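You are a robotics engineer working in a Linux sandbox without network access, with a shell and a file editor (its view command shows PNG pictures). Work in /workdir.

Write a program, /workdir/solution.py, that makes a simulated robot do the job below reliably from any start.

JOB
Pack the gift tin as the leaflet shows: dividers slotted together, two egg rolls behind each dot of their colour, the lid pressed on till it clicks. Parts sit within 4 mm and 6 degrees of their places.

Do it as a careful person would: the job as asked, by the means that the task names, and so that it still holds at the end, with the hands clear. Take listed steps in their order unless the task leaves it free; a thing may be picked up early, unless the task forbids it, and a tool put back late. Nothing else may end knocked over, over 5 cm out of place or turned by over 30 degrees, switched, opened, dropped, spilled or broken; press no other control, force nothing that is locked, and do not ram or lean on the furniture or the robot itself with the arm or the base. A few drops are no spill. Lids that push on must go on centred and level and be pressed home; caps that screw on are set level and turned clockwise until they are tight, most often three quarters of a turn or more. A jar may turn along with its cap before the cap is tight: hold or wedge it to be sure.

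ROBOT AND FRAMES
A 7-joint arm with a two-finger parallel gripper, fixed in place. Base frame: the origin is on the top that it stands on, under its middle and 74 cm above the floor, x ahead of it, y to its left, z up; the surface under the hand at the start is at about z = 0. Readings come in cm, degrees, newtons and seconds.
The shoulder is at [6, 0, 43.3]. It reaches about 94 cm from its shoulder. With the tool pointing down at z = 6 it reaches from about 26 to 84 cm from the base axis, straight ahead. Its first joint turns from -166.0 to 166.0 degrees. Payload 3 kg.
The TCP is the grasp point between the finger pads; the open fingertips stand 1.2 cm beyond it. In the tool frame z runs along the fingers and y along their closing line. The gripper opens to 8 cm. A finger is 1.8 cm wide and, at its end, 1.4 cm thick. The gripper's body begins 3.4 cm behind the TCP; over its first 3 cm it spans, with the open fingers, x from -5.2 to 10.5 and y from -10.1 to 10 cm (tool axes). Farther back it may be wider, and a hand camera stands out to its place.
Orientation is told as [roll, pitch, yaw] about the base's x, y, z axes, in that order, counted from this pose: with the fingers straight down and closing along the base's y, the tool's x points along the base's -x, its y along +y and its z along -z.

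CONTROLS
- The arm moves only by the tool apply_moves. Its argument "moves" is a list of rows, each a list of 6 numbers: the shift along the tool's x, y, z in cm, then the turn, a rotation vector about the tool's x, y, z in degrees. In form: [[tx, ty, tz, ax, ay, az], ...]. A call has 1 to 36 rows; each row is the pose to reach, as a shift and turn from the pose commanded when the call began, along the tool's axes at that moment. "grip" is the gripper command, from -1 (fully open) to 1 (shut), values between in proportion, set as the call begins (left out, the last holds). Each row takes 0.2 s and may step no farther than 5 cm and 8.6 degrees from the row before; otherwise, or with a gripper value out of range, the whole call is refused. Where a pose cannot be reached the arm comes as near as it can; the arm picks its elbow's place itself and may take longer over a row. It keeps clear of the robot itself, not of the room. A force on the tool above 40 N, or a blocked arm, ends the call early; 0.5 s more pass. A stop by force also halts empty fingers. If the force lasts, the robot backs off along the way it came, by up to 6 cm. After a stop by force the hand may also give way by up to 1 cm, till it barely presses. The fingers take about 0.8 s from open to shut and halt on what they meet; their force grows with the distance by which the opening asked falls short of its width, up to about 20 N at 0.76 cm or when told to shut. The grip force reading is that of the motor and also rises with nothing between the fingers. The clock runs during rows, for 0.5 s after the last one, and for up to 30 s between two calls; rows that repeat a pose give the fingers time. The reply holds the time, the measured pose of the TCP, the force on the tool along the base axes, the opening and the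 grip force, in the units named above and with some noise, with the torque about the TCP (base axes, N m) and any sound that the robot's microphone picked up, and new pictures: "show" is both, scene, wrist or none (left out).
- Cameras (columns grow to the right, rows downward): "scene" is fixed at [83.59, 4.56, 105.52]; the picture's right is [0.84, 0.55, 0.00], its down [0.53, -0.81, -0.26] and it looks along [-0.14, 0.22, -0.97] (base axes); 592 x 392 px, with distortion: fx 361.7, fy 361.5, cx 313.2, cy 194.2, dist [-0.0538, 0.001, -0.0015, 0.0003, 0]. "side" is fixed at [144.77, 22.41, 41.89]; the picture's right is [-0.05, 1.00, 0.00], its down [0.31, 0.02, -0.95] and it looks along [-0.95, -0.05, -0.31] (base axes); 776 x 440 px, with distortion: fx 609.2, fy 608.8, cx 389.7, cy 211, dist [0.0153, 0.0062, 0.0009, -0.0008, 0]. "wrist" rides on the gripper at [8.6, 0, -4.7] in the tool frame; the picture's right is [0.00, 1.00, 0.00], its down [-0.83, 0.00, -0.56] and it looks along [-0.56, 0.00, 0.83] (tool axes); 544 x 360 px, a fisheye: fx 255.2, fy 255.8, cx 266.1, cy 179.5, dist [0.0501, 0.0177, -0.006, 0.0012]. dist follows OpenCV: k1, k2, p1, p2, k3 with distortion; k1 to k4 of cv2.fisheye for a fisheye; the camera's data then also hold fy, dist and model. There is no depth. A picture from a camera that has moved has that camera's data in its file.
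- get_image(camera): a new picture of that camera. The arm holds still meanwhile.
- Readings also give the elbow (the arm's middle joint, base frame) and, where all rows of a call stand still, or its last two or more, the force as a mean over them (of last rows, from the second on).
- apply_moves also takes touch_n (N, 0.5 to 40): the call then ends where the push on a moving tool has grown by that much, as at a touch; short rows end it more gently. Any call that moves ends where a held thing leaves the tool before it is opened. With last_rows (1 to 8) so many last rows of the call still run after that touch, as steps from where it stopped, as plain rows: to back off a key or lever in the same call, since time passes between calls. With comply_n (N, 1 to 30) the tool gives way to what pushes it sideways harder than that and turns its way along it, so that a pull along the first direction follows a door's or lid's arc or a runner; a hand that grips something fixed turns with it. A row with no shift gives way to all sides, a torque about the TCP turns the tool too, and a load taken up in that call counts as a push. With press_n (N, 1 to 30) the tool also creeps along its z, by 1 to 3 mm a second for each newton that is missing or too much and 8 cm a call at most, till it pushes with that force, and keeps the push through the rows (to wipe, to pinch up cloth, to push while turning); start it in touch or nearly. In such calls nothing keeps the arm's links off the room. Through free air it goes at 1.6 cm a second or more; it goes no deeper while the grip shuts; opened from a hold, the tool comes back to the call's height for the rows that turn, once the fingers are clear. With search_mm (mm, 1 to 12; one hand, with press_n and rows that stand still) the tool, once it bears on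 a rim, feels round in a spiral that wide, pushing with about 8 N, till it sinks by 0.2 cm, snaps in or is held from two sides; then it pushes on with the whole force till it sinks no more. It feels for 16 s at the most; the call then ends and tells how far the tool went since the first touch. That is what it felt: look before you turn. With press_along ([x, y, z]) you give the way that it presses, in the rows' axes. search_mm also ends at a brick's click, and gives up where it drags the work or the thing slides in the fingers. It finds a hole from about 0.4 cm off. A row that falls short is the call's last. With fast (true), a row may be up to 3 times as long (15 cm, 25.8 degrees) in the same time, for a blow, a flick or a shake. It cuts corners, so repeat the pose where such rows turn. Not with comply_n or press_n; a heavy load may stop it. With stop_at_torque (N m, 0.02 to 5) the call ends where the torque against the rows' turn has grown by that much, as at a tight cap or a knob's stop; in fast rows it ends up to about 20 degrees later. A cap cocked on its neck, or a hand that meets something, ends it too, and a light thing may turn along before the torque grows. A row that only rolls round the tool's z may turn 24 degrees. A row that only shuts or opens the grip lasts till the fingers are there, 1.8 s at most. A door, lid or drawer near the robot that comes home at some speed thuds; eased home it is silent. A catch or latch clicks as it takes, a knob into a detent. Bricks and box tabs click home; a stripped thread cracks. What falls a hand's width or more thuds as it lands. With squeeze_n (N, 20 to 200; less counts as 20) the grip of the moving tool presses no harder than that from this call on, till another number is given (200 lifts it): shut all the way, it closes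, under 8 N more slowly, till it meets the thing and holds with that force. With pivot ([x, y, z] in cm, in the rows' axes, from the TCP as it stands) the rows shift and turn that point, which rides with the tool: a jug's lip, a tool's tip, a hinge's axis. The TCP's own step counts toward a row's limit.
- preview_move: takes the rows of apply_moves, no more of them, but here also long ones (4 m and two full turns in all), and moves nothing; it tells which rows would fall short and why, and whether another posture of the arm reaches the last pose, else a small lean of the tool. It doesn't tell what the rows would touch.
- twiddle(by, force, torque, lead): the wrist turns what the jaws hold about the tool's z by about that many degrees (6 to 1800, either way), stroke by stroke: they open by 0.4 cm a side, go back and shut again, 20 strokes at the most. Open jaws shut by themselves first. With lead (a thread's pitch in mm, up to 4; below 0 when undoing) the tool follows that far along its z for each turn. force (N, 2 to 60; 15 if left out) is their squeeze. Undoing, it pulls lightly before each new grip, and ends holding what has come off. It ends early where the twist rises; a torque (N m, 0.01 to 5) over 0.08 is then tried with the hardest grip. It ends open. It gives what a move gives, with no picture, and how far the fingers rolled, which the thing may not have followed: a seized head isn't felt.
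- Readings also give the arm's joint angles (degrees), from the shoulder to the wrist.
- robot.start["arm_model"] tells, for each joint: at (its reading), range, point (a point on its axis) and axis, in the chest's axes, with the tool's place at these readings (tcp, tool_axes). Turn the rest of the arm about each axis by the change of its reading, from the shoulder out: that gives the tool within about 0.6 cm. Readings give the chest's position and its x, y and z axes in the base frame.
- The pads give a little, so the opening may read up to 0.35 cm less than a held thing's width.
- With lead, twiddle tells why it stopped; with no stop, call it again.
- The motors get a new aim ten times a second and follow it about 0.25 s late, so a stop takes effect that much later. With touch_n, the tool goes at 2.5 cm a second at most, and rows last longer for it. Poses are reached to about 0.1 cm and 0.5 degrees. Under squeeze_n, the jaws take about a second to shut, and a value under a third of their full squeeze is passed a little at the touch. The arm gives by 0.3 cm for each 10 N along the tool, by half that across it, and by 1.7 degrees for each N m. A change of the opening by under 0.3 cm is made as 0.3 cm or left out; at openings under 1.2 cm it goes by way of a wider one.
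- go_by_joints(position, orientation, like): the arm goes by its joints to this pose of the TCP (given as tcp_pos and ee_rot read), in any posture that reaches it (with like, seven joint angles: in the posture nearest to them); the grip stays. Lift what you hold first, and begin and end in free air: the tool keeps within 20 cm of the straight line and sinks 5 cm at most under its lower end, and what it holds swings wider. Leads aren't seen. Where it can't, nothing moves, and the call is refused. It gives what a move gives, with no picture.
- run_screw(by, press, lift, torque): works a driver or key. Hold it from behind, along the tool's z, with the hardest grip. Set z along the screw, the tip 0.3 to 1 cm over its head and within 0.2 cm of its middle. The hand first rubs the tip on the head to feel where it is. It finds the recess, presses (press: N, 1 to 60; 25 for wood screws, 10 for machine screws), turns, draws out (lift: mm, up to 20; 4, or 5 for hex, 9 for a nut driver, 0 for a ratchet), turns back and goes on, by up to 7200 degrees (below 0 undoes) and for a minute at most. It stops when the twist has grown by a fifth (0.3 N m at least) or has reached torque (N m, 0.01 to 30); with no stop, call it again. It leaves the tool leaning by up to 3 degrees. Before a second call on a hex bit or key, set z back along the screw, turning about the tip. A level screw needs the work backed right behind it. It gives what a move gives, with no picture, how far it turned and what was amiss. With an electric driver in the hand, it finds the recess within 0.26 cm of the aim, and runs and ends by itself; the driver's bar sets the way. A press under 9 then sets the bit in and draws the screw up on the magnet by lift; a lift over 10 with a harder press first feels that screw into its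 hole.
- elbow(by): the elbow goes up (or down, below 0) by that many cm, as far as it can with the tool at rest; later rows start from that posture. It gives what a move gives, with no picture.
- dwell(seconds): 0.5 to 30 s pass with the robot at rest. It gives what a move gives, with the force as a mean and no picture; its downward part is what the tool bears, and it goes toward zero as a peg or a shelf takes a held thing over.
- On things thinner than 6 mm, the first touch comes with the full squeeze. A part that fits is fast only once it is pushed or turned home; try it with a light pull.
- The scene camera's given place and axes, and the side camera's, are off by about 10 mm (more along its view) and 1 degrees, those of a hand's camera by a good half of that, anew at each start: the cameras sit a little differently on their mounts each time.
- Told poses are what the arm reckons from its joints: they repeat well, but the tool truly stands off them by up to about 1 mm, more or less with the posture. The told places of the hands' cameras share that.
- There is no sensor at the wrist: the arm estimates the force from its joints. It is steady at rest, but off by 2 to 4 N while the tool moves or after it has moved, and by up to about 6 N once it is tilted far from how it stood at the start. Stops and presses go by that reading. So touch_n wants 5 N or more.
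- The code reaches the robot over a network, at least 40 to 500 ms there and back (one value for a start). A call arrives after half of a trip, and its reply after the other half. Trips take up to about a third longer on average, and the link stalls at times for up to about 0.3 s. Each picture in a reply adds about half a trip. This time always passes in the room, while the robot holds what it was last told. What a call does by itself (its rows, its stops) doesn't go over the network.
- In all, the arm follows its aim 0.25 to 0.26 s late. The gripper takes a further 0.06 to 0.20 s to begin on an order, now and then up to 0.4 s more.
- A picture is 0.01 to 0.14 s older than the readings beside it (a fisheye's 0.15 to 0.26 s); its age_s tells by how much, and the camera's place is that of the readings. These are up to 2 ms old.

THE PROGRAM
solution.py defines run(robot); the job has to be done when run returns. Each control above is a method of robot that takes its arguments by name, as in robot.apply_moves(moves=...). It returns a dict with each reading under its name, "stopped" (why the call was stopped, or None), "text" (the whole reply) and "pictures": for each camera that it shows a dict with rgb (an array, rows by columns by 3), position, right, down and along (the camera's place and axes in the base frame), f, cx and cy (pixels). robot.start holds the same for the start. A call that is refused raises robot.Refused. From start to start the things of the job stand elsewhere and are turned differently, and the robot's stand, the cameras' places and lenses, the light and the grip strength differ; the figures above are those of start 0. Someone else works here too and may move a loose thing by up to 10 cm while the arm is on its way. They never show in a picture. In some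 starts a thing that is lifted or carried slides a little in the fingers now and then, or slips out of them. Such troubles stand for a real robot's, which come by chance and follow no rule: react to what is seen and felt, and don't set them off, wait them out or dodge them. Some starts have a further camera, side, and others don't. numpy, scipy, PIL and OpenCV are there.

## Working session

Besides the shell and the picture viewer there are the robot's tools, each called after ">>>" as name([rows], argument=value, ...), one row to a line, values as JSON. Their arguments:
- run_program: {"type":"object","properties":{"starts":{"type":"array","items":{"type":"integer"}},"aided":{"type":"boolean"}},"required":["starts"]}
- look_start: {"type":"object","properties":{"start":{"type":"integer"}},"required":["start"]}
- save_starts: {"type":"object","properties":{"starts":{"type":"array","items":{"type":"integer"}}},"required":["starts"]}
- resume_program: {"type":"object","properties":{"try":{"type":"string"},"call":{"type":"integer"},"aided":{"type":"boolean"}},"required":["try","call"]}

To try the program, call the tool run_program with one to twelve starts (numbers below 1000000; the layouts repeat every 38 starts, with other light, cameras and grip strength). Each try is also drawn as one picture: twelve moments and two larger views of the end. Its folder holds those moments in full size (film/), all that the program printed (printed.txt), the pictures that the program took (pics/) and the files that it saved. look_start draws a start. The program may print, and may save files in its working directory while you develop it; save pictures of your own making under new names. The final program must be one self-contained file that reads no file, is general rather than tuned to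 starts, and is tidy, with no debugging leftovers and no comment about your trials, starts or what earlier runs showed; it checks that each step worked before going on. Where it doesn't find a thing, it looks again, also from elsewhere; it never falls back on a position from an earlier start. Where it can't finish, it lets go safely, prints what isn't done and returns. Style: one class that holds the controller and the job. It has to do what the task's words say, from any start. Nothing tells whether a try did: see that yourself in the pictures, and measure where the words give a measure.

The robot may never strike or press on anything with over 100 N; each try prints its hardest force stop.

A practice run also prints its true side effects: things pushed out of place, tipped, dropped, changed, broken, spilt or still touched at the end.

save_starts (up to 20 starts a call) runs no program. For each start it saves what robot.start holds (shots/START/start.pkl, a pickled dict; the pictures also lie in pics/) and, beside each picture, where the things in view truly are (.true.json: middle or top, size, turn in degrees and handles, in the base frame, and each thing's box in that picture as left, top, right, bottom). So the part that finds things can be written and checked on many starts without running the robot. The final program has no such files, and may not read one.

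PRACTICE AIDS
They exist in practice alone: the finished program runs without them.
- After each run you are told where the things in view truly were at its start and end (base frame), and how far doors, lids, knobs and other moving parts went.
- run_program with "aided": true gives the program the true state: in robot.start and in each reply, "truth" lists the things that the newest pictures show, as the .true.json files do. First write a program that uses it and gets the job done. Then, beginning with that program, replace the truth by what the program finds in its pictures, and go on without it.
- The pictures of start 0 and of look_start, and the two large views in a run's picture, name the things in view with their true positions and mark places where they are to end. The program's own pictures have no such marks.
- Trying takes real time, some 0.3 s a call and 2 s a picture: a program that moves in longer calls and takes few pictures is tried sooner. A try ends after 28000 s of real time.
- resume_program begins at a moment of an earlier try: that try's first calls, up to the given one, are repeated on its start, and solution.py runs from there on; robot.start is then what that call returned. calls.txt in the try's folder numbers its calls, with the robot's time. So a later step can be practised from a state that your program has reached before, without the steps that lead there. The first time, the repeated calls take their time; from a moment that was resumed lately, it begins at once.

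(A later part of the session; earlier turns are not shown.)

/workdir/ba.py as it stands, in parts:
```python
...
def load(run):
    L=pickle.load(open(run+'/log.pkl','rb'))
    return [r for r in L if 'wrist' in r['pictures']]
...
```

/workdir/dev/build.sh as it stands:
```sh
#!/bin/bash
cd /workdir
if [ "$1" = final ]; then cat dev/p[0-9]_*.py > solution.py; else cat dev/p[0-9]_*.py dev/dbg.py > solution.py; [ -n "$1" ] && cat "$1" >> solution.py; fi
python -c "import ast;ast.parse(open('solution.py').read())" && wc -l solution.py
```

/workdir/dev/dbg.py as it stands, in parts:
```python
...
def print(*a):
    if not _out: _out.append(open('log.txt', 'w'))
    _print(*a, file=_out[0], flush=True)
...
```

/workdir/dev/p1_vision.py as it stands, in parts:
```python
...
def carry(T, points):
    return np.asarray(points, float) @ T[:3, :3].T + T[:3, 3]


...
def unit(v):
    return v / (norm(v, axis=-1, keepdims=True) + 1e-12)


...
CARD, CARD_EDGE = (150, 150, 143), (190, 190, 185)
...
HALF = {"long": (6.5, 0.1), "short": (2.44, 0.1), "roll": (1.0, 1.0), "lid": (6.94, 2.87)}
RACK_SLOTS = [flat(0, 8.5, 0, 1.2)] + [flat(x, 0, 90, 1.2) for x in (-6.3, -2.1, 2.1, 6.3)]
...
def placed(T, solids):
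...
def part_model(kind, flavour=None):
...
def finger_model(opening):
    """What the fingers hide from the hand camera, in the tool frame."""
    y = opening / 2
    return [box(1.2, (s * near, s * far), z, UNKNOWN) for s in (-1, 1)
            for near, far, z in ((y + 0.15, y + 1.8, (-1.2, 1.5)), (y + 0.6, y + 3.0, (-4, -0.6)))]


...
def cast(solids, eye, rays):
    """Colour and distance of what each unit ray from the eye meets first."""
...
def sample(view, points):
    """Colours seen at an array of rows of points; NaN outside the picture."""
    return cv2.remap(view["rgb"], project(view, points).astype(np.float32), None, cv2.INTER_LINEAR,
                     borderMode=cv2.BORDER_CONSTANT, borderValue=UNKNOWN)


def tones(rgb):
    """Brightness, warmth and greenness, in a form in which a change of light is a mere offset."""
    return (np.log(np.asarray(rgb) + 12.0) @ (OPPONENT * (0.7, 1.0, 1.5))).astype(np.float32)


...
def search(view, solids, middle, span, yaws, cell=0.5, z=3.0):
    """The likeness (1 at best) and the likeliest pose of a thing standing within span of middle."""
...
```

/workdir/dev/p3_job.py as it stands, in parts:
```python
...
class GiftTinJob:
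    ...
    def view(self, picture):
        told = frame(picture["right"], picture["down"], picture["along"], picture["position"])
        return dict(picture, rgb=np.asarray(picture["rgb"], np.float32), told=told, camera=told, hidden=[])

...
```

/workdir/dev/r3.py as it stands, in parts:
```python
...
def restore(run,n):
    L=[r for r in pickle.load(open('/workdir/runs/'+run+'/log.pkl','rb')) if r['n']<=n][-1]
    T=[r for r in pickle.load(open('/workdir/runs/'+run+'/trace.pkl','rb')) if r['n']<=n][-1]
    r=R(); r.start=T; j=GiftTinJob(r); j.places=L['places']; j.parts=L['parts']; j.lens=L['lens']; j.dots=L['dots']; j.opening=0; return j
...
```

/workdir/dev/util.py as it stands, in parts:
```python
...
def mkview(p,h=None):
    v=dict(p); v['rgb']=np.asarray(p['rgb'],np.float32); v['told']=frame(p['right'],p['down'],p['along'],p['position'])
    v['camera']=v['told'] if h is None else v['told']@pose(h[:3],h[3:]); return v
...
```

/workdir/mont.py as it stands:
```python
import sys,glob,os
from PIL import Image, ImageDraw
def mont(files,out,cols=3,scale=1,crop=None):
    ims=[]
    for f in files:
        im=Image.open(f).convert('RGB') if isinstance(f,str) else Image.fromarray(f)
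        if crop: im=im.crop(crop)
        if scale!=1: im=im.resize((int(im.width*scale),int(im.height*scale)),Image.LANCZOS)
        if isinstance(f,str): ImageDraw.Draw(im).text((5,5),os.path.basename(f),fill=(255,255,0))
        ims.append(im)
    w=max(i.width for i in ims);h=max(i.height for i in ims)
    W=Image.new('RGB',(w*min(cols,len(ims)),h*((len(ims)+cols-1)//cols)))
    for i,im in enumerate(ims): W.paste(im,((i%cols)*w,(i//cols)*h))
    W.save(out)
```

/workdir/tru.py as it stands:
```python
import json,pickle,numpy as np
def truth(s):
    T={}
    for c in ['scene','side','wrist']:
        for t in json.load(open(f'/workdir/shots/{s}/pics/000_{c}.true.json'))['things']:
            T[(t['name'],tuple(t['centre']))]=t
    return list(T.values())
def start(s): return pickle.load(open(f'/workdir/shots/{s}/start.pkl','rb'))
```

>>> run_program(starts=[39], aided=true)

```text
start 39: the program ran to its end; ended at 944 s after 576 calls; force stops 0; side effects: none; picture: runs/031_start39/film.png
truly, at the start (base frame, cm): long divider middle [21.5, 26.0, 5.1], turned 22.0 degrees; short divider middle [18.7, 15.8, 5.1], turned 112.0 degrees; short divider middle [22.7, 17.4, 5.1], turned 112.0 degrees; short divider middle [26.6, 18.9, 5.1], turned 112.0 degrees; short divider middle [30.5, 20.4, 5.1], turned 112.0 degrees; plain egg roll middle [74.1, 24.1, 5.1], turned -77.0 degrees; plain egg roll middle [70.9, 17.8, 5.1], turned -30.0 degrees; cocoa egg roll middle [84.3, 21.0, 5.1], turned 17.0 degrees; cocoa egg roll middle [65.2, 22.0, 5.1], turned 64.0 degrees; green tea egg roll middle [66.4, 16.7, 5.1], turned 111.0 degrees; green tea egg roll middle [78.6, 25.2, 5.1], turned 158.0 degrees; strawberry egg roll middle [75.4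, 18.8, 5.1], turned -155.0 degrees; strawberry egg roll middle [83.1, 26.2, 5.1], turned -108.0 degrees; black sesame egg roll middle [69.7, 23.1, 5.1], turned -61.0 degrees; black sesame egg roll middle [79.9, 19.9, 5.1], turned -14.0 degrees; gift tin lid middle [27.5, 36.1, 2.2], turned 0.0 degrees
truly, at the end (base frame, cm): long divider middle [48.1, 21.9, 5.4], turned 0.0 degrees; short divider middle [52.0, 21.9, 5.4], turned 90.0 degrees; short divider middle [49.4, 21.9, 5.4], turned 90.0 degrees; short divider middle [46.7, 21.9, 5.4], turned 90.0 degrees; short divider middle [44.2, 21.9, 5.4], turned 90.0 degrees; plain egg roll middle [42.8, 20.4, 5.8], turned -120.0 degrees; plain egg roll middle [42.8, 23.1, 5.8], turned 17.0 degrees; cocoa egg roll middle [45.4, 23.1, 5.8], turned -56.0 degrees; cocoa egg roll middle [45.4, 20.5, 5.8], turned 96.0 degrees; green tea egg roll middle [48.0, 23.1, 5.8], turned 98.0 degrees; green tea egg roll middle [48.1, 20.5, 5.8], turned 116.0 degrees; strawberry egg roll middle [50.7, 23.1, 5.8], turned -168.0 degrees; strawberry egg roll middle [50.7, 20.5, 5.8], turned 150.0 degrees; black sesame egg roll middle [53.5, 20.4, 5.8], turned -30.0 degrees; black sesame egg roll middle [53.2, 23.1, 5.8], turned -58.0 degrees; gift tin lid middle [48.1, 21.9, 8.4], turned 0.0 degrees
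```

```bash
cd /workdir; grep -n "TAKE long" -A48 runs/031_start39/log.txt | cut -c1-230; grep -E "RECOVER|taken [^h]" runs/031_start39/log.txt; sed -n 18,30p runs/030_start39/calls.txt
```

```text
22:[#15 t46] TAKE long None [21.56 26.04  1.24]
23-  #16 apply t48 [0 0 0 0 0 0] p[24.59 19.56 22.73] F[1.8 1.4 1.2] w1.80/0.1   
24-  #17 go_by t51 [ 29.   2.  28. 163.  18.  32.  18.] p[21.54 26.02 17.72] F[ 0.3 -1.3  1.4] w1.80/0.0   
25-  #17 posture differs [ 14.   2.  42. 163.  17.  32.  19.] [ 29.   2.  28. 163.  18.  32.  18.]
26-  #19 apply t52 [0 0 0 0 0 0] p[21.56 26.01 17.73] F[ 0.3 -1.   1.5] w1.80/0.1   
27-[#19 t52] track rack  True [0.83] [-0.05  0.02 -0.03  0.    0.   -0.11]
28-  #20 apply t54 [-2.06  0.09  6.25 -0.   -0.    0.  ] p[21.57 26.17 11.15] F[0.8 1.4 2. ] w1.80/0.0   
29-  #21 apply t56 [-1.1  -0.05  3.54 -0.   -0.    0.  ] p[21.51 26.06  7.45] F[1.1 0.4 2.2] w1.80/0.0   
30-  #22 apply t58 [-0.04  0.04 -0.01 -0.   -0.    0.  ] p[21.52 26.06  7.46] F[1.1 0.5 2.3] w1.80/0.0   
31-  #23 apply t59 [-0.03  0.04  0.   -0.   -0.    0.  ] p[21.57 26.19  7.47] F[1.2 0.  1.6] w1.80/0.1   
32-  #24 apply t60 [ 0.05 -0.06  0.04 -0.   -0.    0.  ] p[21.53 26.07  7.47] F[1.1 0.2 1.9] w1.80/0.0   
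33-  #25 apply t61 [0 0 0 0 0 0] p[21.53 26.07  7.47] F[1.1 0.2 2.1] w0.14/32.0   
34-  #26 apply t62 [0 0 0 0 0 0] p[21.53 26.07  7.47] F[1.2 0.2 2.1] w0.14/32.0   
35-  #27 apply t65 [ 1.09  0.   -3.33  0.    0.   -0.  ] p[21.58 26.04 10.92] F[0.9 0.  0.6] w0.14/32.1   
36-  #28 apply t67 [ 2.17  0.05 -6.5   0.    0.   -0.  ] p[21.45 26.13 17.73] F[ 0.8 -0.4  1.4] w0.14/32.4   
37-[#28 t67] taken hand w 0.14 32.4 tilt 18 [-0.02  0.    6.22] [ 28.   2.  29. 163.  18.  32.  18.]
38-  #29 go_by t70 [ 21.  14.   4. 130.   8.  53.  19.] p[47.92 21.92 23.68] F[0.5 1.  0.6] w0.14/31.6   
39-  #30 go_by t72 [ 21.  20.   4. 130.   8.  47.  19.] p[48.03 21.86 18.75] F[0.1 0.  0.9] w0.14/31.6   
40-  #32 apply t73 [0 0 0 0 0 0] p[48.03 21.86 18.75] F[0.2 0.  1. ] w0.14/31.9   
41-[#32 t73] track tin  True [0.68] [-0.02 -0.01 -0.05 -0.02  0.02  0.04]
42-[#32 t73] in_hand [0.44] [-0.02 -0.02  0.   -0.07  0.04  0.19] | before true-belief [-0.01 -0.01 -0.06] dyaw 0.1 tilt 0(0.0) | after true-belief [ 0.    0.01 -0.07] dyaw -0.1 tilt 0(0.1)
43-  #33 apply t74 [-0.55  0.01  1.47 -0.   -0.    0.  ] p[48.15 21.82 17.21] F[ 0.  -0.3  0.9] w0.14/32.1   
44-  #34 apply t76 [ 0.05  0.05  0.05 -0.    0.    0.  ] p[48.08 21.9  17.22] F[ 0.6 -0.5  1.1] w0.14/31.9   
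45-  #35 apply t78 [-0.93 -0.03  2.79 -0.   -0.    0.  ] p[48.07 21.86 14.18] F[1.4 0.9 1.7] w0.14/31.9   
46-  #36 apply t80 [-0.43  0.01  1.23 -0.   -0.    0.  ] p[48.08 21.87 12.9 ] F[ 0.5 -0.6  2.2] w0.14/32.1   
47-  #37 apply t82 [-0.83  0.    2.49 -0.   -0.    0.  ] p[48.07 21.84 10.26] F[0.6 0.3 1.5] w0.14/32.5   
48-  #38 apply t85 [-0.83  0.03  2.44 -0.   -0.    0.  ] p[48.17 21.94  7.78] F[ 1.6 -0.2  2.7] w0.14/32.0   
49-  #39 apply t86 [0 0 0 0 0 0] p[48.12 21.9   7.67] F[ 1.6 -0.6  0.4] w1.26/0.2   
50-  #40 apply t88 [  3.43  -0.   -10.5   -0.     0.    -0.  ] p[48.14 21.83 18.75] F[1.2 0.9 0.3] w1.26/0.0   
51-  #41 apply t90 [0 0 0 0 0 0] p[48.14 21.83 18.75] F[1.2 0.8 0.2] w0.00/24.8   
52-  #42 go_by t91 [ 25.  19.   2. 142.  -2.  19.  29.] p[48.07 21.85 16.35] F[0.4 0.4 1.3] w0.00/25.2   
53-  #44 apply t93 [0 0 0 0 0 0] p[48.08 21.83 16.35] F[0.2 0.5 1.1] w0.00/24.9   
54-[#44 t93] track tin  True [0.52] [ 0.02  0.   -0.   -0.08  0.02 -0.06]
55-  #45 apply t94 [ 0.01  0.02  1.98  0.   -0.    0.  ] p[48.03 21.84 14.39] F[0.1 0.1 0.5] w0.00/24.7   
56-  #46 apply t99 [-0.05  0.01  5.22  0.   -0.   -0.  ] p[48.1  21.86 10.47] F[-0.3 -0.1  2.9] w0.00/24.2 stopped in row 18: the force on the tool changed by as much as was asked; the commanded po  
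57-  #47 apply t100 [ 0.03 -0.01 -5.9   0.   -0.   -0.  ] p[47.98 21.86 16.34] F[ 0.1 -0.3  0.8] w0.00/25.4   
58-[#47 t100] press True z 10.47 true-belief [0.12 0.09 0.11] dyaw 0.0 tilt 0(0.1)
59-[#47 t100] TAKE short None [30.49 20.44  1.21]
60-  #48 apply t102 [0 0 0 0 0 0] p[47.98 21.86 16.32] F[ 0.1 -0.5  0.8] w1.80/0.1   
61-  #49 go_by t106 [ 41.   3.   3. 161. -42.  32. -29.] p[30.51 20.44 17.73] F[0.9 0.6 3. ] w1.80/0.0   
62-  #51 apply t107 [0 0 0 0 0 0] p[30.51 20.44 17.72] F[0.7 0.6 2.9] w1.80/0.2   
63-[#51 t107] track rack  True [0.98] [ 0.09 -0.01  0.05  0.    0.    0.05]
64-  #52 apply t109 [-2.57 -0.04  6.05  0.   -0.    0.  ] p[30.47 20.55 11.09] F[ 0.4 -0.1  2.5] w1.80/0.0   
65-  #53 apply t112 [-1.36 -0.03  3.38  0.   -0.    0.  ] p[30.53 20.59  7.51] F[-0.5  0.3  3. ] w1.80/0.1   
66-  #54 apply t113 [-0.    0.04  0.07  0.   -0.    0.  ] p[30.48 20.57  7.46] F[ 0.  -0.8  2.6] w1.80/0.0   
67-  #55 apply t114 [0 0 0 0 0 0] p[30.48 20.57  7.46] F[-0.1 -0.7  2.6] w0.14/32.5   
68-  #56 apply t115 [0 0 0 0 0 0] p[30.48 20.57  7.46] F[ 0.  -0.8  2.5] w0.14/32.2   
69-  #57 apply t118 [ 1.32  0.01 -3.24  0.    0.   -0.  ] p[30.47 20.49 10.92] F[ 0.1 -0.3  2.9] w0.14/31.7   
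70-  #58 apply t120 [ 2.51 -0.02 -6.37  0.    0.   -0.  ] p[30.45 20.55 17.78] F[-0.2 -0.6  1. ] w0.14/32.0   
18 51.9 s preview_move
19 52.9 s apply_moves
20 54.9 s apply_moves
21 57.5 s apply_moves
22 58.6 s apply_moves
23 59.8 s apply_moves
24 61.0 s apply_moves
25 62.2 s apply_moves
26 63.4 s apply_moves
27 64.4 s apply_moves
28 67.0 s apply_moves
29 69.0 s apply_moves
30 70.8 s go_by_joints
```

```bash
cd /workdir/dev; cat slide.py; for r in 02 031; do timeout 250 python slide.py "$r*" | cut -c1-260; done; grep -l "left the tool" ../runs/*/log.txt | wc -l
```

```text
from util import *
import glob
def hand(r):
    T=pose(r['tcp_pos']); T[:3,:3]=Rotation.from_euler('xyz',r['ee_rot'],degrees=True).as_matrix(); return T@pose(turn=(0,180,0))
def report(run):
    T=pickle.load(open(run+'/trace.pkl','rb')); prev=None; out=[]
    for r in T:
        if 'truth' not in r: continue
        H=hand(r); w=r['grip_width']
        key='divider' if w<0.5 else 'roll' if 1.6<w<2.0 else 'lid' if 5.3<w<6.2 else None
        if r['args'].get('grip') is not None or key is None: prev=None
        if key is None: continue
        c=[t for t in r['truth'] if key in t['name']]
        if prev is None:
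            if r['args'].get('grip') is None or not c: continue
            t=min(c,key=lambda t:norm(np.array(t['centre'])-H[:3,3]))
            if norm(np.array(t['centre'])-H[:3,3])<5.5 and r['gripper_force']>0.3: prev=(t['name'],carry(inv(H),t['centre']))
            continue
        c=[carry(inv(H),t['centre']) for t in c if t['name']==prev[0]]
        if not c: continue
        p=min(c,key=lambda p:norm(p-prev[1]))
        if norm(p-prev[1])>0.25: out.append('#%d %s %s z%.0f d%s w%.2f/%.1f %s'%(r['n'],prev[0][:9],r['name'][:5],H[2,3],(p-prev[1]).round(1),w,r['gripper_force'],(r['stopped'] or '')[:30])); prev=(prev[0],p) if norm(p-prev[1])<3 else None
    print(run.split('/')[-1],len(T),' | '.join(out))
for pat in sys.argv[1:]:
    for run in sorted(glob.glob('/workdir/runs/'+pat)):
        try: report(run)
        except FileNotFoundError: print(run,'no trace')
020_start25 409 
/workdir/runs/021_start25 no trace
022_start11 217 #198 plain egg apply z16 d[ 0.6 -0.  -1.1] w1.83/1.8  | #199 plain egg apply z14 d[ 0.3 -0.  -1.5] w1.86/1.6  | #201 plain egg apply z14 d[ 0.3 -0.1 -0. ] w1.88/2.5 stopped in row 5: the force on | #211 plain egg apply z13 d[ 0.3 -0.1 -0. ] w1.
022_start16 246 
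022_start24 286 #239 cocoa egg apply z15 d[ 0.3  0.1 -1.1] w1.84/1.1  | #240 cocoa egg apply z14 d[ 0.1 -0.  -0.6] w1.84/1.8 stopped in row 5: the force on | #302 cocoa egg apply z13 d[-0.2 -0.  -1.1] w1.81/1.8  | #303 cocoa egg apply z12 d[ 0.  -0.  -0.7] w1.
022_start27 198 #221 plain egg apply z14 d[-0.1  0.  -1. ] w1.82/1.5  | #222 plain egg apply z13 d[-0.1  0.1 -0.8] w1.85/1.0 stopped in row 4: the force on
022_start3 192 
022_start30 169 
022_start31 65 
022_start37 249 #103 short div apply z11 d[-0.7 -0.1  0.4] w0.16/28.6  | #257 cocoa egg apply z16 d[ 0.3 -0.  -0.6] w1.84/1.7  | #259 cocoa egg apply z14 d[ 0.8 -0.1 -1.8] w1.88/2.5 
023_start16 294 
023_start21 479 #153 short div apply z12 d[-0.2 -0.   0.1] w0.15/26.6 
023_start29 327 
023_start3 418 
024_start29 1 
025_start29 76 
026_start11 514 
026_start16 461 
026_start27 209 #195 short div go_by z24 d[ 0.8 -0.   0.3] w0.17/21.3 
026_start30 543 
026_start31 442 
026_start5 740 #93 short div go_by z24 d[-0.3 -0.   0.2] w0.15/34.3  | #431 strawberr apply z20 d[-0.1 -0.   0.2] w1.90/0.6  | #465 strawberr go_by z20 d[-0.   0.1  0.4] w1.90/0.2 
027_start11 516 #60 short div apply z11 d[-0.   0.   0.4] w0.14/34.1  | #203 plain egg apply z18 d[-0.1 -0.   0.3] w1.91/0.4  | #298 cocoa egg go_by z20 d[-0.  -0.1  0.3] w1.88/0.7 
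027_start16 521 
027_start27 241 #293 plain egg go_by z19 d[-0.  -0.   0.3] w1.88/1.0  | #295 plain egg apply z8 d[-0.  -0.  -0.3] w1.88/0.9 
027_start30 546 #459 strawberr apply z17 d[ 0.  -0.1  0.2] w1.91/0.5  | #551 gift tin  apply z11 d[-0.   0.1  0.3] w5.87/17.9  | #557 gift tin  apply z11 d[-0.2 -0.   0.2] w5.87/17.4  | #565 gift tin  apply z10 d[-0.3  0.   0.1] w5.87/17.8 stopped in row 4: th
027_start31 546 #215 plain egg go_by z20 d[-0.  -0.   0.3] w1.90/0.5 
028_start19 485 #295 cocoa egg apply z19 d[-0.1 -0.1  0.2] w1.90/1.6 
028_start22 537 #204 plain egg go_by z20 d[-0.  -0.1  0.4] w1.93/1.0  | #491 black ses go_by z20 d[-0.1 -0.1  0.2] w1.92/0.8 
028_start27 546 #238 plain egg go_by z24 d[-0.1 -0.   0.2] w1.93/0.5 
028_start37 518 #261 cocoa egg go_by z21 d[-0.2 -0.1  0.2] w1.93/1.7  | #461 black ses go_by z32 d[-0.1 -0.   0.3] w1.89/0.2 
028_start6 524 #443 black ses go_by z20 d[-0.   0.1  0.3] w1.89/0.8  | #474 black ses apply z19 d[ 0.  -0.   0.3] w1.89/1.3  | #487 black ses apply z20 d[-0.1  0.   0.2] w1.89/0.8 
028_start8 514 
029_start12 517 #218 plain egg go_by z25 d[0.1 0.  0.3] w1.94/0.7  | #295 cocoa egg apply z18 d[ 0.  -0.3  0. ] w1.86/1.0  | #455 strawberr apply z19 d[-0.  -0.3  0.1] w1.90/1.9 
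029_start13 510 #201 plain egg apply z19 d[0.  0.  0.3] w1.91/0.9  | #205 plain egg go_by z20 d[-0.1  0.   0.3] w1.91/0.1 
029_start14 505 
029_start24 552 #60 short div go_by z25 d[-0.2  0.   0.2] w0.16/26.8  | #300 cocoa egg go_by z20 d[-0.   0.1  0.3] w1.90/0.5 
029_start26 508 
029_start29 520 #422 strawberr apply z18 d[-0.1 -0.2  0.1] w1.91/0.6 
029_start35 492 
029_start7 515 #306 cocoa egg go_by z32 d[ 0.  -0.   0.3] w1.91/0.9  | #317 cocoa egg apply z14 d[-0.   0.   0.3] w1.91/0.1  | #420 strawberr apply z18 d[ 0.  -0.2  0.2] w1.87/1.5 
031_start39 536 
20
```

```bash
cd /workdir; grep -E "RECOVER|taken [^h]" runs/0[12]*/log.txt | cut -c1-150 | head -30; cat dev/r3.py; cat dev/util.py
```

```text
runs/010_start25/log.txt:taken ['stopped', 'text', 'taken', 'pictures']
runs/010_start25/log.txt:taken ['stopped', 'text', 'taken', 'pictures']
runs/010_start25/log.txt:taken ['stopped', 'text', 'taken', 'pictures']
runs/010_start25/log.txt:taken ['stopped', 'text', 'taken', 'pictures']
runs/010_start25/log.txt:taken ['stopped', 'text', 'taken', 'pictures']
runs/010_start25/log.txt:taken ['stopped', 'text', 'taken', 'pictures']
runs/010_start25/log.txt:taken ['stopped', 'text', 'taken', 'pictures']
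runs/010_start25/log.txt:taken ['stopped', 'text', 'taken', 'pictures']
runs/010_start25/log.txt:taken ['stopped', 'text', 'taken', 'pictures']
runs/010_start25/log.txt:taken ['stopped', 'text', 'taken', 'pictures']
runs/010_start25/log.txt:taken ['stopped', 'text', 'taken', 'pictures']
runs/010_start25/log.txt:taken ['stopped', 'text', 'taken', 'pictures']
runs/010_start25/log.txt:taken ['stopped', 'text', 'taken', 'pictures']
runs/010_start25/log.txt:taken ['stopped', 'text', 'taken', 'pictures']
runs/010_start25/log.txt:taken ['stopped', 'text', 'taken', 'pictures']
runs/010_start25/log.txt:taken ['stopped', 'text', 'taken', 'pictures']
runs/019_start11/log.txt:[#28 t68] taken True w 0.14 33.8 tilt -0 [ 69.  36.  -1. 106.   1.  38.   4.]
runs/019_start11/log.txt:[#55 t108] taken True w 0.14 34.3 tilt -0 [ 66.  48.  11.  84. -10.  48. -73.]
runs/019_start11/log.txt:[#80 t145] taken True w 0.14 34.1 tilt -0 [ 80.  41.  -5.  97.   5.  42. -82.]
runs/019_start11/log.txt:[#102 t178] taken True w 0.14 33.8 tilt 0 [ 87.  36. -11. 108.  10.  38. -84.]
runs/019_start11/log.txt:[#124 t212] taken True w 0.12 34.5 tilt -0 [ 86.  30.  -9. 118.   8.  33. -82.]
runs/019_start11/log.txt:[#153 t257] taken True w 2.0 0.0 tilt 30 [  9.   4.   4. 156.  -3.  50.  -2.]
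runs/019_start11/log.txt:[#178 t294] taken True w 1.94 0.8 tilt 22 [ 34.  -2. -10. 162.   4.  41.   4.]
runs/019_start11/log.txt:[#206 t334] taken True w 2.0 0.0 tilt 12 [ 46.   4. -22. 157.  -1.  32.  -8.]
runs/019_start11/log.txt:[#234 t374] taken True w 2.0 0.0 tilt 46 [ 77.  53. -84. 163.  66.  96. -19.]
runs/019_start11/log.txt:[#264 t418] taken True w 2.0 0.1 tilt 38 [ 26.   6. -22. 155.   3.  58.  -2.]
runs/019_start11/log.txt:[#288 t453] taken True w 2.0 0.0 tilt 22 [ 44.   4. -13. 156.   0.  43.  -2.]
runs/019_start11/log.txt:[#317 t494] taken True w 2.0 0.0 tilt 38 [  9.   2. -17. 159.   4.  57.   1.]
runs/019_start11/log.txt:[#342 t530] taken True w 1.94 0.9 tilt 38 [ 27.   2.  -1. 159. -15.  55.  -8.]
runs/019_start11/log.txt:[#367 t567] taken True w 2.0 0.1 tilt 22 [ 18.   3.  -2. 156.   8.  42.   7.]
from util import *
class R: pass
def restore(run,n):
    L=[r for r in pickle.load(open('/workdir/runs/'+run+'/log.pkl','rb')) if r['n']<=n][-1]
    T=[r for r in pickle.load(open('/workdir/runs/'+run+'/trace.pkl','rb')) if r['n']<=n][-1]
    r=R(); r.start=T; j=GiftTinJob(r); j.places=L['places']; j.parts=L['parts']; j.lens=L['lens']; j.dots=L['dots']; j.opening=0; return j
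if __name__=='__main__':
  for run,n,kind in (('008_start30',94,'short'),('008_start24',96,'short'),('008_start1',129,'short'),('008_start27',30,'long')):
    j=restore(run,n); P=min([p for p in j.parts if p['kind']==kind],key=lambda p:norm((j.where(p)-j.hand())[:2,3]))
    at=inv(j.hand())@raised(j.where(P),9.8); P.update(on='hand',at=at)
    print(run,j.joints().round(),six(j.places['tin']))
    k=len(j.parts_on('tin'))-1
    for S,q in j.ways_in(kind,inv(at),flat((k-1.5)*PITCH,0,90,FLOOR) if kind=='short' else flat(0,0,0,FLOOR)):
        st=j.route(q); print('  goal',q.round(), 'route',None if st is None else [s.round().tolist() for s in st[:-1]])
        if st is not None:
            path=between(j.joints(),st[0]); e,w,T=links(path); print(np.c_[path,T[:,:3,3],np.degrees(np.arccos(-T[:,2,2]))][::max(1,len(path)//6)].round())
import sys,pickle,time
sys.path[:0]=['/workdir','/workdir/dev']
import glob as _g
for _f in sorted(_g.glob('/workdir/dev/p[0-9]_*.py')): exec(compile(open(_f).read(),_f,'exec'))
from mont import mont
from tru import truth,start
np.set_printoptions(precision=2,suppress=True,linewidth=200)
def mkview(p,h=None):
    v=dict(p); v['rgb']=np.asarray(p['rgb'],np.float32); v['told']=frame(p['right'],p['down'],p['along'],p['position'])
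    v['camera']=v['told'] if h is None else v['told']@pose(h[:3],h[3:]); return v
def logs(run,cam='wrist'):
    return [r for r in pickle.load(open('/workdir/runs/'+run+'/log.pkl','rb')) if cam in r['pictures']]
H0=np.array([0.01,-0.64,-0.63,0.38,0.35,0.01])
def draw(view,solids,T,s=3,pad=15,others=(),reach=1.5):
    match=match_edges(view,solids,T,reach,others)
    im=cv2.resize(np.clip(view['rgb']*1.2,0,255).astype(np.uint8),None,fx=s,fy=s,interpolation=cv2.INTER_CUBIC)
    uv=project(view,carry(T,match[0])); m=misses(view,match,T)
    for (u,v),w,e in zip(uv,match[3],m):
        c=(0,0,255) if w<0.3 else (0,255,0) if abs(e)<0.5 else (255,255,0) if abs(e)<1 else (255,0,0)
        cv2.circle(im,(int((u+.5)*s*16-8),int((v+.5)*s*16-8)),16,c,-1,cv2.LINE_AA,4)
    if not len(uv): return im
    a=np.maximum(uv.min(0)-pad,0).astype(int)*s;b=(uv.max(0)+pad).astype(int)*s
    return im[a[1]:b[1],a[0]:b[0]]
ARR=['green tea','plain','strawberry','black sesame','cocoa','cocoa','black sesame','plain','green tea','strawberry']
LAY={**pickle.load(open('/workdir/dev/lay0.pkl','rb')),**pickle.load(open('/workdir/dev/lay1.pkl','rb'))}
```

```bash
cd /workdir; cat > solution.py <<'EOF'
def run(robot):
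    s=robot.start
    print({k:v for k,v in s.items() if k not in ('pictures','truth','arm_model')})
    r=robot.apply_moves(moves=[[0]*6],show='both')
    print([t for t in r['truth'] if 'long' in t['name']])
EOF
```

```text
(no output)
```

>>> resume_program(try="030_start39", call=30, aided=true)

```text
start 39: the program ran to its end; ended at 72 s after 1 calls; force stops 0; side effects: none; picture: runs/032_start39/film.png
truly, at the start (base frame, cm): long divider middle [21.5, 26.0, 5.1], turned 22.0 degrees; short divider middle [18.7, 15.8, 5.1], turned 112.0 degrees; short divider middle [22.7, 17.4, 5.1], turned 112.0 degrees; short divider middle [26.6, 18.9, 5.1], turned 112.0 degrees; short divider middle [30.5, 20.4, 5.1], turned 112.0 degrees; plain egg roll middle [74.1, 24.1, 5.1], turned -77.0 degrees; plain egg roll middle [70.9, 17.8, 5.1], turned -30.0 degrees; cocoa egg roll middle [84.3, 21.0, 5.1], turned 17.0 degrees; cocoa egg roll middle [65.2, 22.0, 5.1], turned 64.0 degrees; green tea egg roll middle [66.4, 16.7, 5.1], turned 111.0 degrees; green tea egg roll middle [78.6, 25.2, 5.1], turned 158.0 degrees; strawberry egg roll middle [75.4, 18.8, 5.1], turned -155.0 degrees; strawberry egg roll middle [83.1, 26.2, 5.1], turned -108.0 degrees; black sesame egg roll middle [69.7, 23.1, 5.1], turned -61.0 degrees; black sesame egg roll middle [79.9, 19.9, 5.1], turned -14.0 degrees; gift tin lid middle [27.5, 36.1, 2.2], turned 0.0 degrees
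truly, at the end (base frame, cm): long divider middle [35.1, 23.3, 2.2], turned 107.0 degrees; short divider middle [18.7, 15.9, 5.1], turned 111.0 degrees; short divider middle [22.6, 17.4, 5.1], turned 111.0 degrees; short divider middle [26.5, 18.9, 5.1], turned 111.0 degrees; short divider middle [30.4, 20.5, 5.1], turned 111.0 degrees; plain egg roll middle [74.1, 24.1, 5.1], turned -77.0 degrees; plain egg roll middle [70.9, 17.8, 5.1], turned -30.0 degrees; cocoa egg roll middle [84.3, 21.0, 5.1], turned 17.0 degrees; cocoa egg roll middle [65.2, 22.0, 5.1], turned 64.0 degrees; green tea egg roll middle [66.4, 16.7, 5.1], turned 111.0 degrees; green tea egg roll middle [78.6, 25.2, 5.1], turned 158.0 degrees; strawberry egg roll middle [75.4, 18.8, 5.1], turned -155.0 degrees; strawberry egg roll middle [83.1, 26.2, 5.1], turned -108.0 degrees; black sesame egg roll middle [69.7, 23.1, 5.1], turned -61.0 degrees; black sesame egg roll middle [79.9, 19.9, 5.1], turned -14.0 degrees; gift tin lid middle [27.5, 36.1, 2.2], turned 0.0 degrees
{'stopped': 'the held thing left the tool; the commanded pose is now the measured one', 'text': 'clock: 70.8\ntcp_pos: [29.16, 28.04, 19.64]\nee_rot: [-0.4, 18.0, 14.4]\nforce: [0.2, 0.4, 1.3]\ntorque: [-0.06, 0.34, -0.12]\ngrip_width: 0.0\ngripper_force: 23.8\njoint angles: [17.3, 5.6, 29.8, 152.4, 10.5, 38.6, 23.7]\nelbow: [14.59, 6.9, 74.09]\nchest position: [0.0, -0.01, 43.31]\nchest axes: [[1.0, -0.0002, 0.0], [0.0002, 1.0, 0.0], [0.0, 0.0, 1.0]]\nheard: thud\nstopped: the held thing left the tool; the commanded pose is now the measured one', 'clock': 70.8, 'tcp_pos': [29.16, 28.04, 19.64], 'ee_rot': [-0.4, 18.0, 14.4], 'force': [0.2, 0.4, 1.3], 'torque': [-0.06, 0.34, -0.12], 'grip_width': 0.0, 'gripper_force': 23.8, 'joint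 angles': [17.3, 5.6, 29.8, 152.4, 10.5, 38.6, 23.7], 'elbow': [14.59, 6.9, 74.09], 'chest position': [0.0, -0.01, 43.31], 'chest axes': [[1.0, -0.0002, 0.0], [0.0002, 1.0, 0.0], [0.0, 0.0, 1.0]], 'heard': 'thud'}
[{'name': 'long divider', 'centre': [35.1, 23.3, 2.2], 'size': [13.0, 0.2, 7.7], 'yaw': 107.0, 'tilt': 58, 'foot_top_z': [0.0, 4.4]}]
```

```bash
cd /workdir; python - <<'EOF'
import cv2,numpy as np
ims=[cv2.imread('runs/030_start39/pics/%s_wrist.png'%n) for n in ('046','050','062','065')]
cv2.imwrite('v/a.png',np.vstack([np.hstack(ims[:2]),np.hstack(ims[2:])]))
EOF
grep -n "left the tool" runs/0[12]*/log.txt | grep -E "w0\.0|w5\.|w[2-4]\." | cut -c1-220 | head; grep -c "RECOVER" runs/0*/log.txt | grep -v ":0"
```

```text
runs/028_start37/log.txt:123:  #522 apply t897 [-0.07 -0.02 -8.01  0.    0.    0.  ] p[24.28 37.79 13.62] F[ 0.6 -0.6  1.4] w4.15/0.1 stopped in row 5: the held thing left the tool; the commanded pose is now the measured
runs/022_start11/log.txt:1
runs/022_start16/log.txt:1
runs/022_start24/log.txt:1
runs/022_start27/log.txt:1
runs/022_start3/log.txt:1
runs/022_start31/log.txt:1
runs/022_start37/log.txt:1
runs/023_start16/log.txt:8
runs/023_start29/log.txt:8
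runs/026_start16/log.txt:8
runs/026_start30/log.txt:8
runs/026_start31/log.txt:8
runs/026_start5/log.txt:8
runs/028_start37/log.txt:1
```

View /workdir/v/a.png

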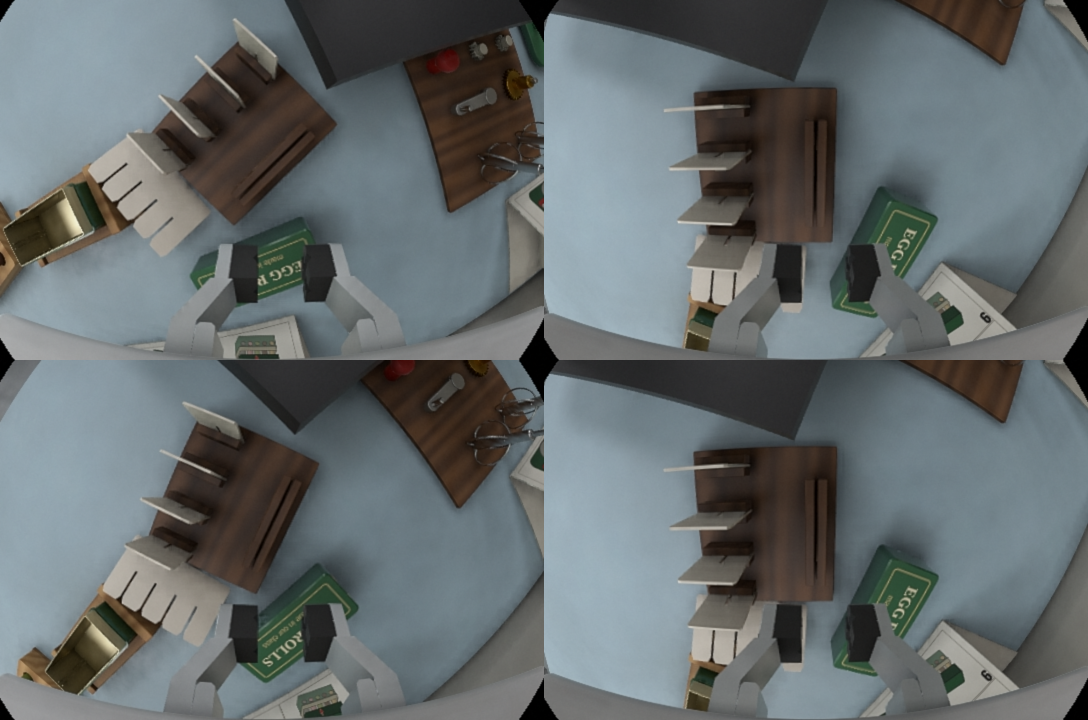

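```bash
cd /workdir/dev; cat > t16.py <<'EOF'
from r3 import *
import glob,re
def cardness(view,T,kind,others):
    x=HALF[kind][0]-0.5; eye=view['camera'][:3,3]
    pts=carry(T,[(u,0,z) for u in np.linspace(-x,x,12) for z in np.linspace(2.6,7.6,10)])
    clear=cast(others,eye,unit(pts-eye))[1]>norm(pts-eye,axis=1)
    seen=tones(sample(view,pts[None]))[0][clear]
    seen=seen[np.isfinite(seen[:,0])]
    if len(seen)<10: return None
    return np.median(seen,0)-tones(CARD), np.mean(norm((seen-tones(CARD))*(0.5,1,1),axis=1)<0.17)
P=[];A=[]
for f in sorted(glob.glob('/workdir/runs/02[89]*/log.pkl')):
    L=pickle.load(open(f,'rb')); txt=open(f.replace('.pkl','.txt')).read()
    for r in L:
        if r['n']>150 or len(r['dots'])==0: continue
        j=restore(f.split('/')[-2],r['n']) if False else None
        v=mkview(r['pic']); v['camera']=v['told']@r['lens']; rack=r['places']['rack']
        if not re.search(r'#%d t\d+\] track rack'%r['n'],txt): continue
        for k,p in enumerate(r['parts'][:5]):
            T=rack@RACK_SLOTS[k]; eye=carry(inv(T),v['camera'][:3,3])
            if abs(unit(eye-(0,0,5))[1])<0.25: continue
            others=placed(r['hand'],finger_model(r['state']['grip_width']))
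            for q in r['parts'][:5]:
                if q is not p and q['on']=='rack': others+=placed(rack@q['at'],part_model(q['kind']))
            c=cardness(v,T,p['kind'],others)
            if c: (P if p['on']=='rack' else A).append(np.r_[c[0],c[1]])
for X in (P,A): print(len(X)); print(np.percentile(X,[0,2,10,50,90,98,100],axis=0))
EOF
timeout 250 python t16.py
```

```text
120
[[-0.85 -0.16 -0.05  0.  ]
 [-0.48 -0.12 -0.03  0.03]
 [-0.35  0.03  0.    0.1 ]
 [-0.24  0.08  0.03  0.6 ]
 [-0.09  0.14  0.05  0.95]
 [ 0.05  0.22  0.06  0.98]
 [ 0.13  0.26  0.07  1.  ]]
73
[[-0.69 -0.15 -0.07  0.  ]
 [-0.67 -0.15 -0.05  0.  ]
 [-0.6  -0.12 -0.03  0.  ]
 [-0.19 -0.08  0.02  0.52]
 [-0.04  0.27  0.04  0.81]
 [ 0.1   0.33  0.05  0.85]
 [ 0.12  0.39  0.06  0.92]]
```

```bash
cd /workdir; dev/build.sh
```

```text
1393 solution.py
```

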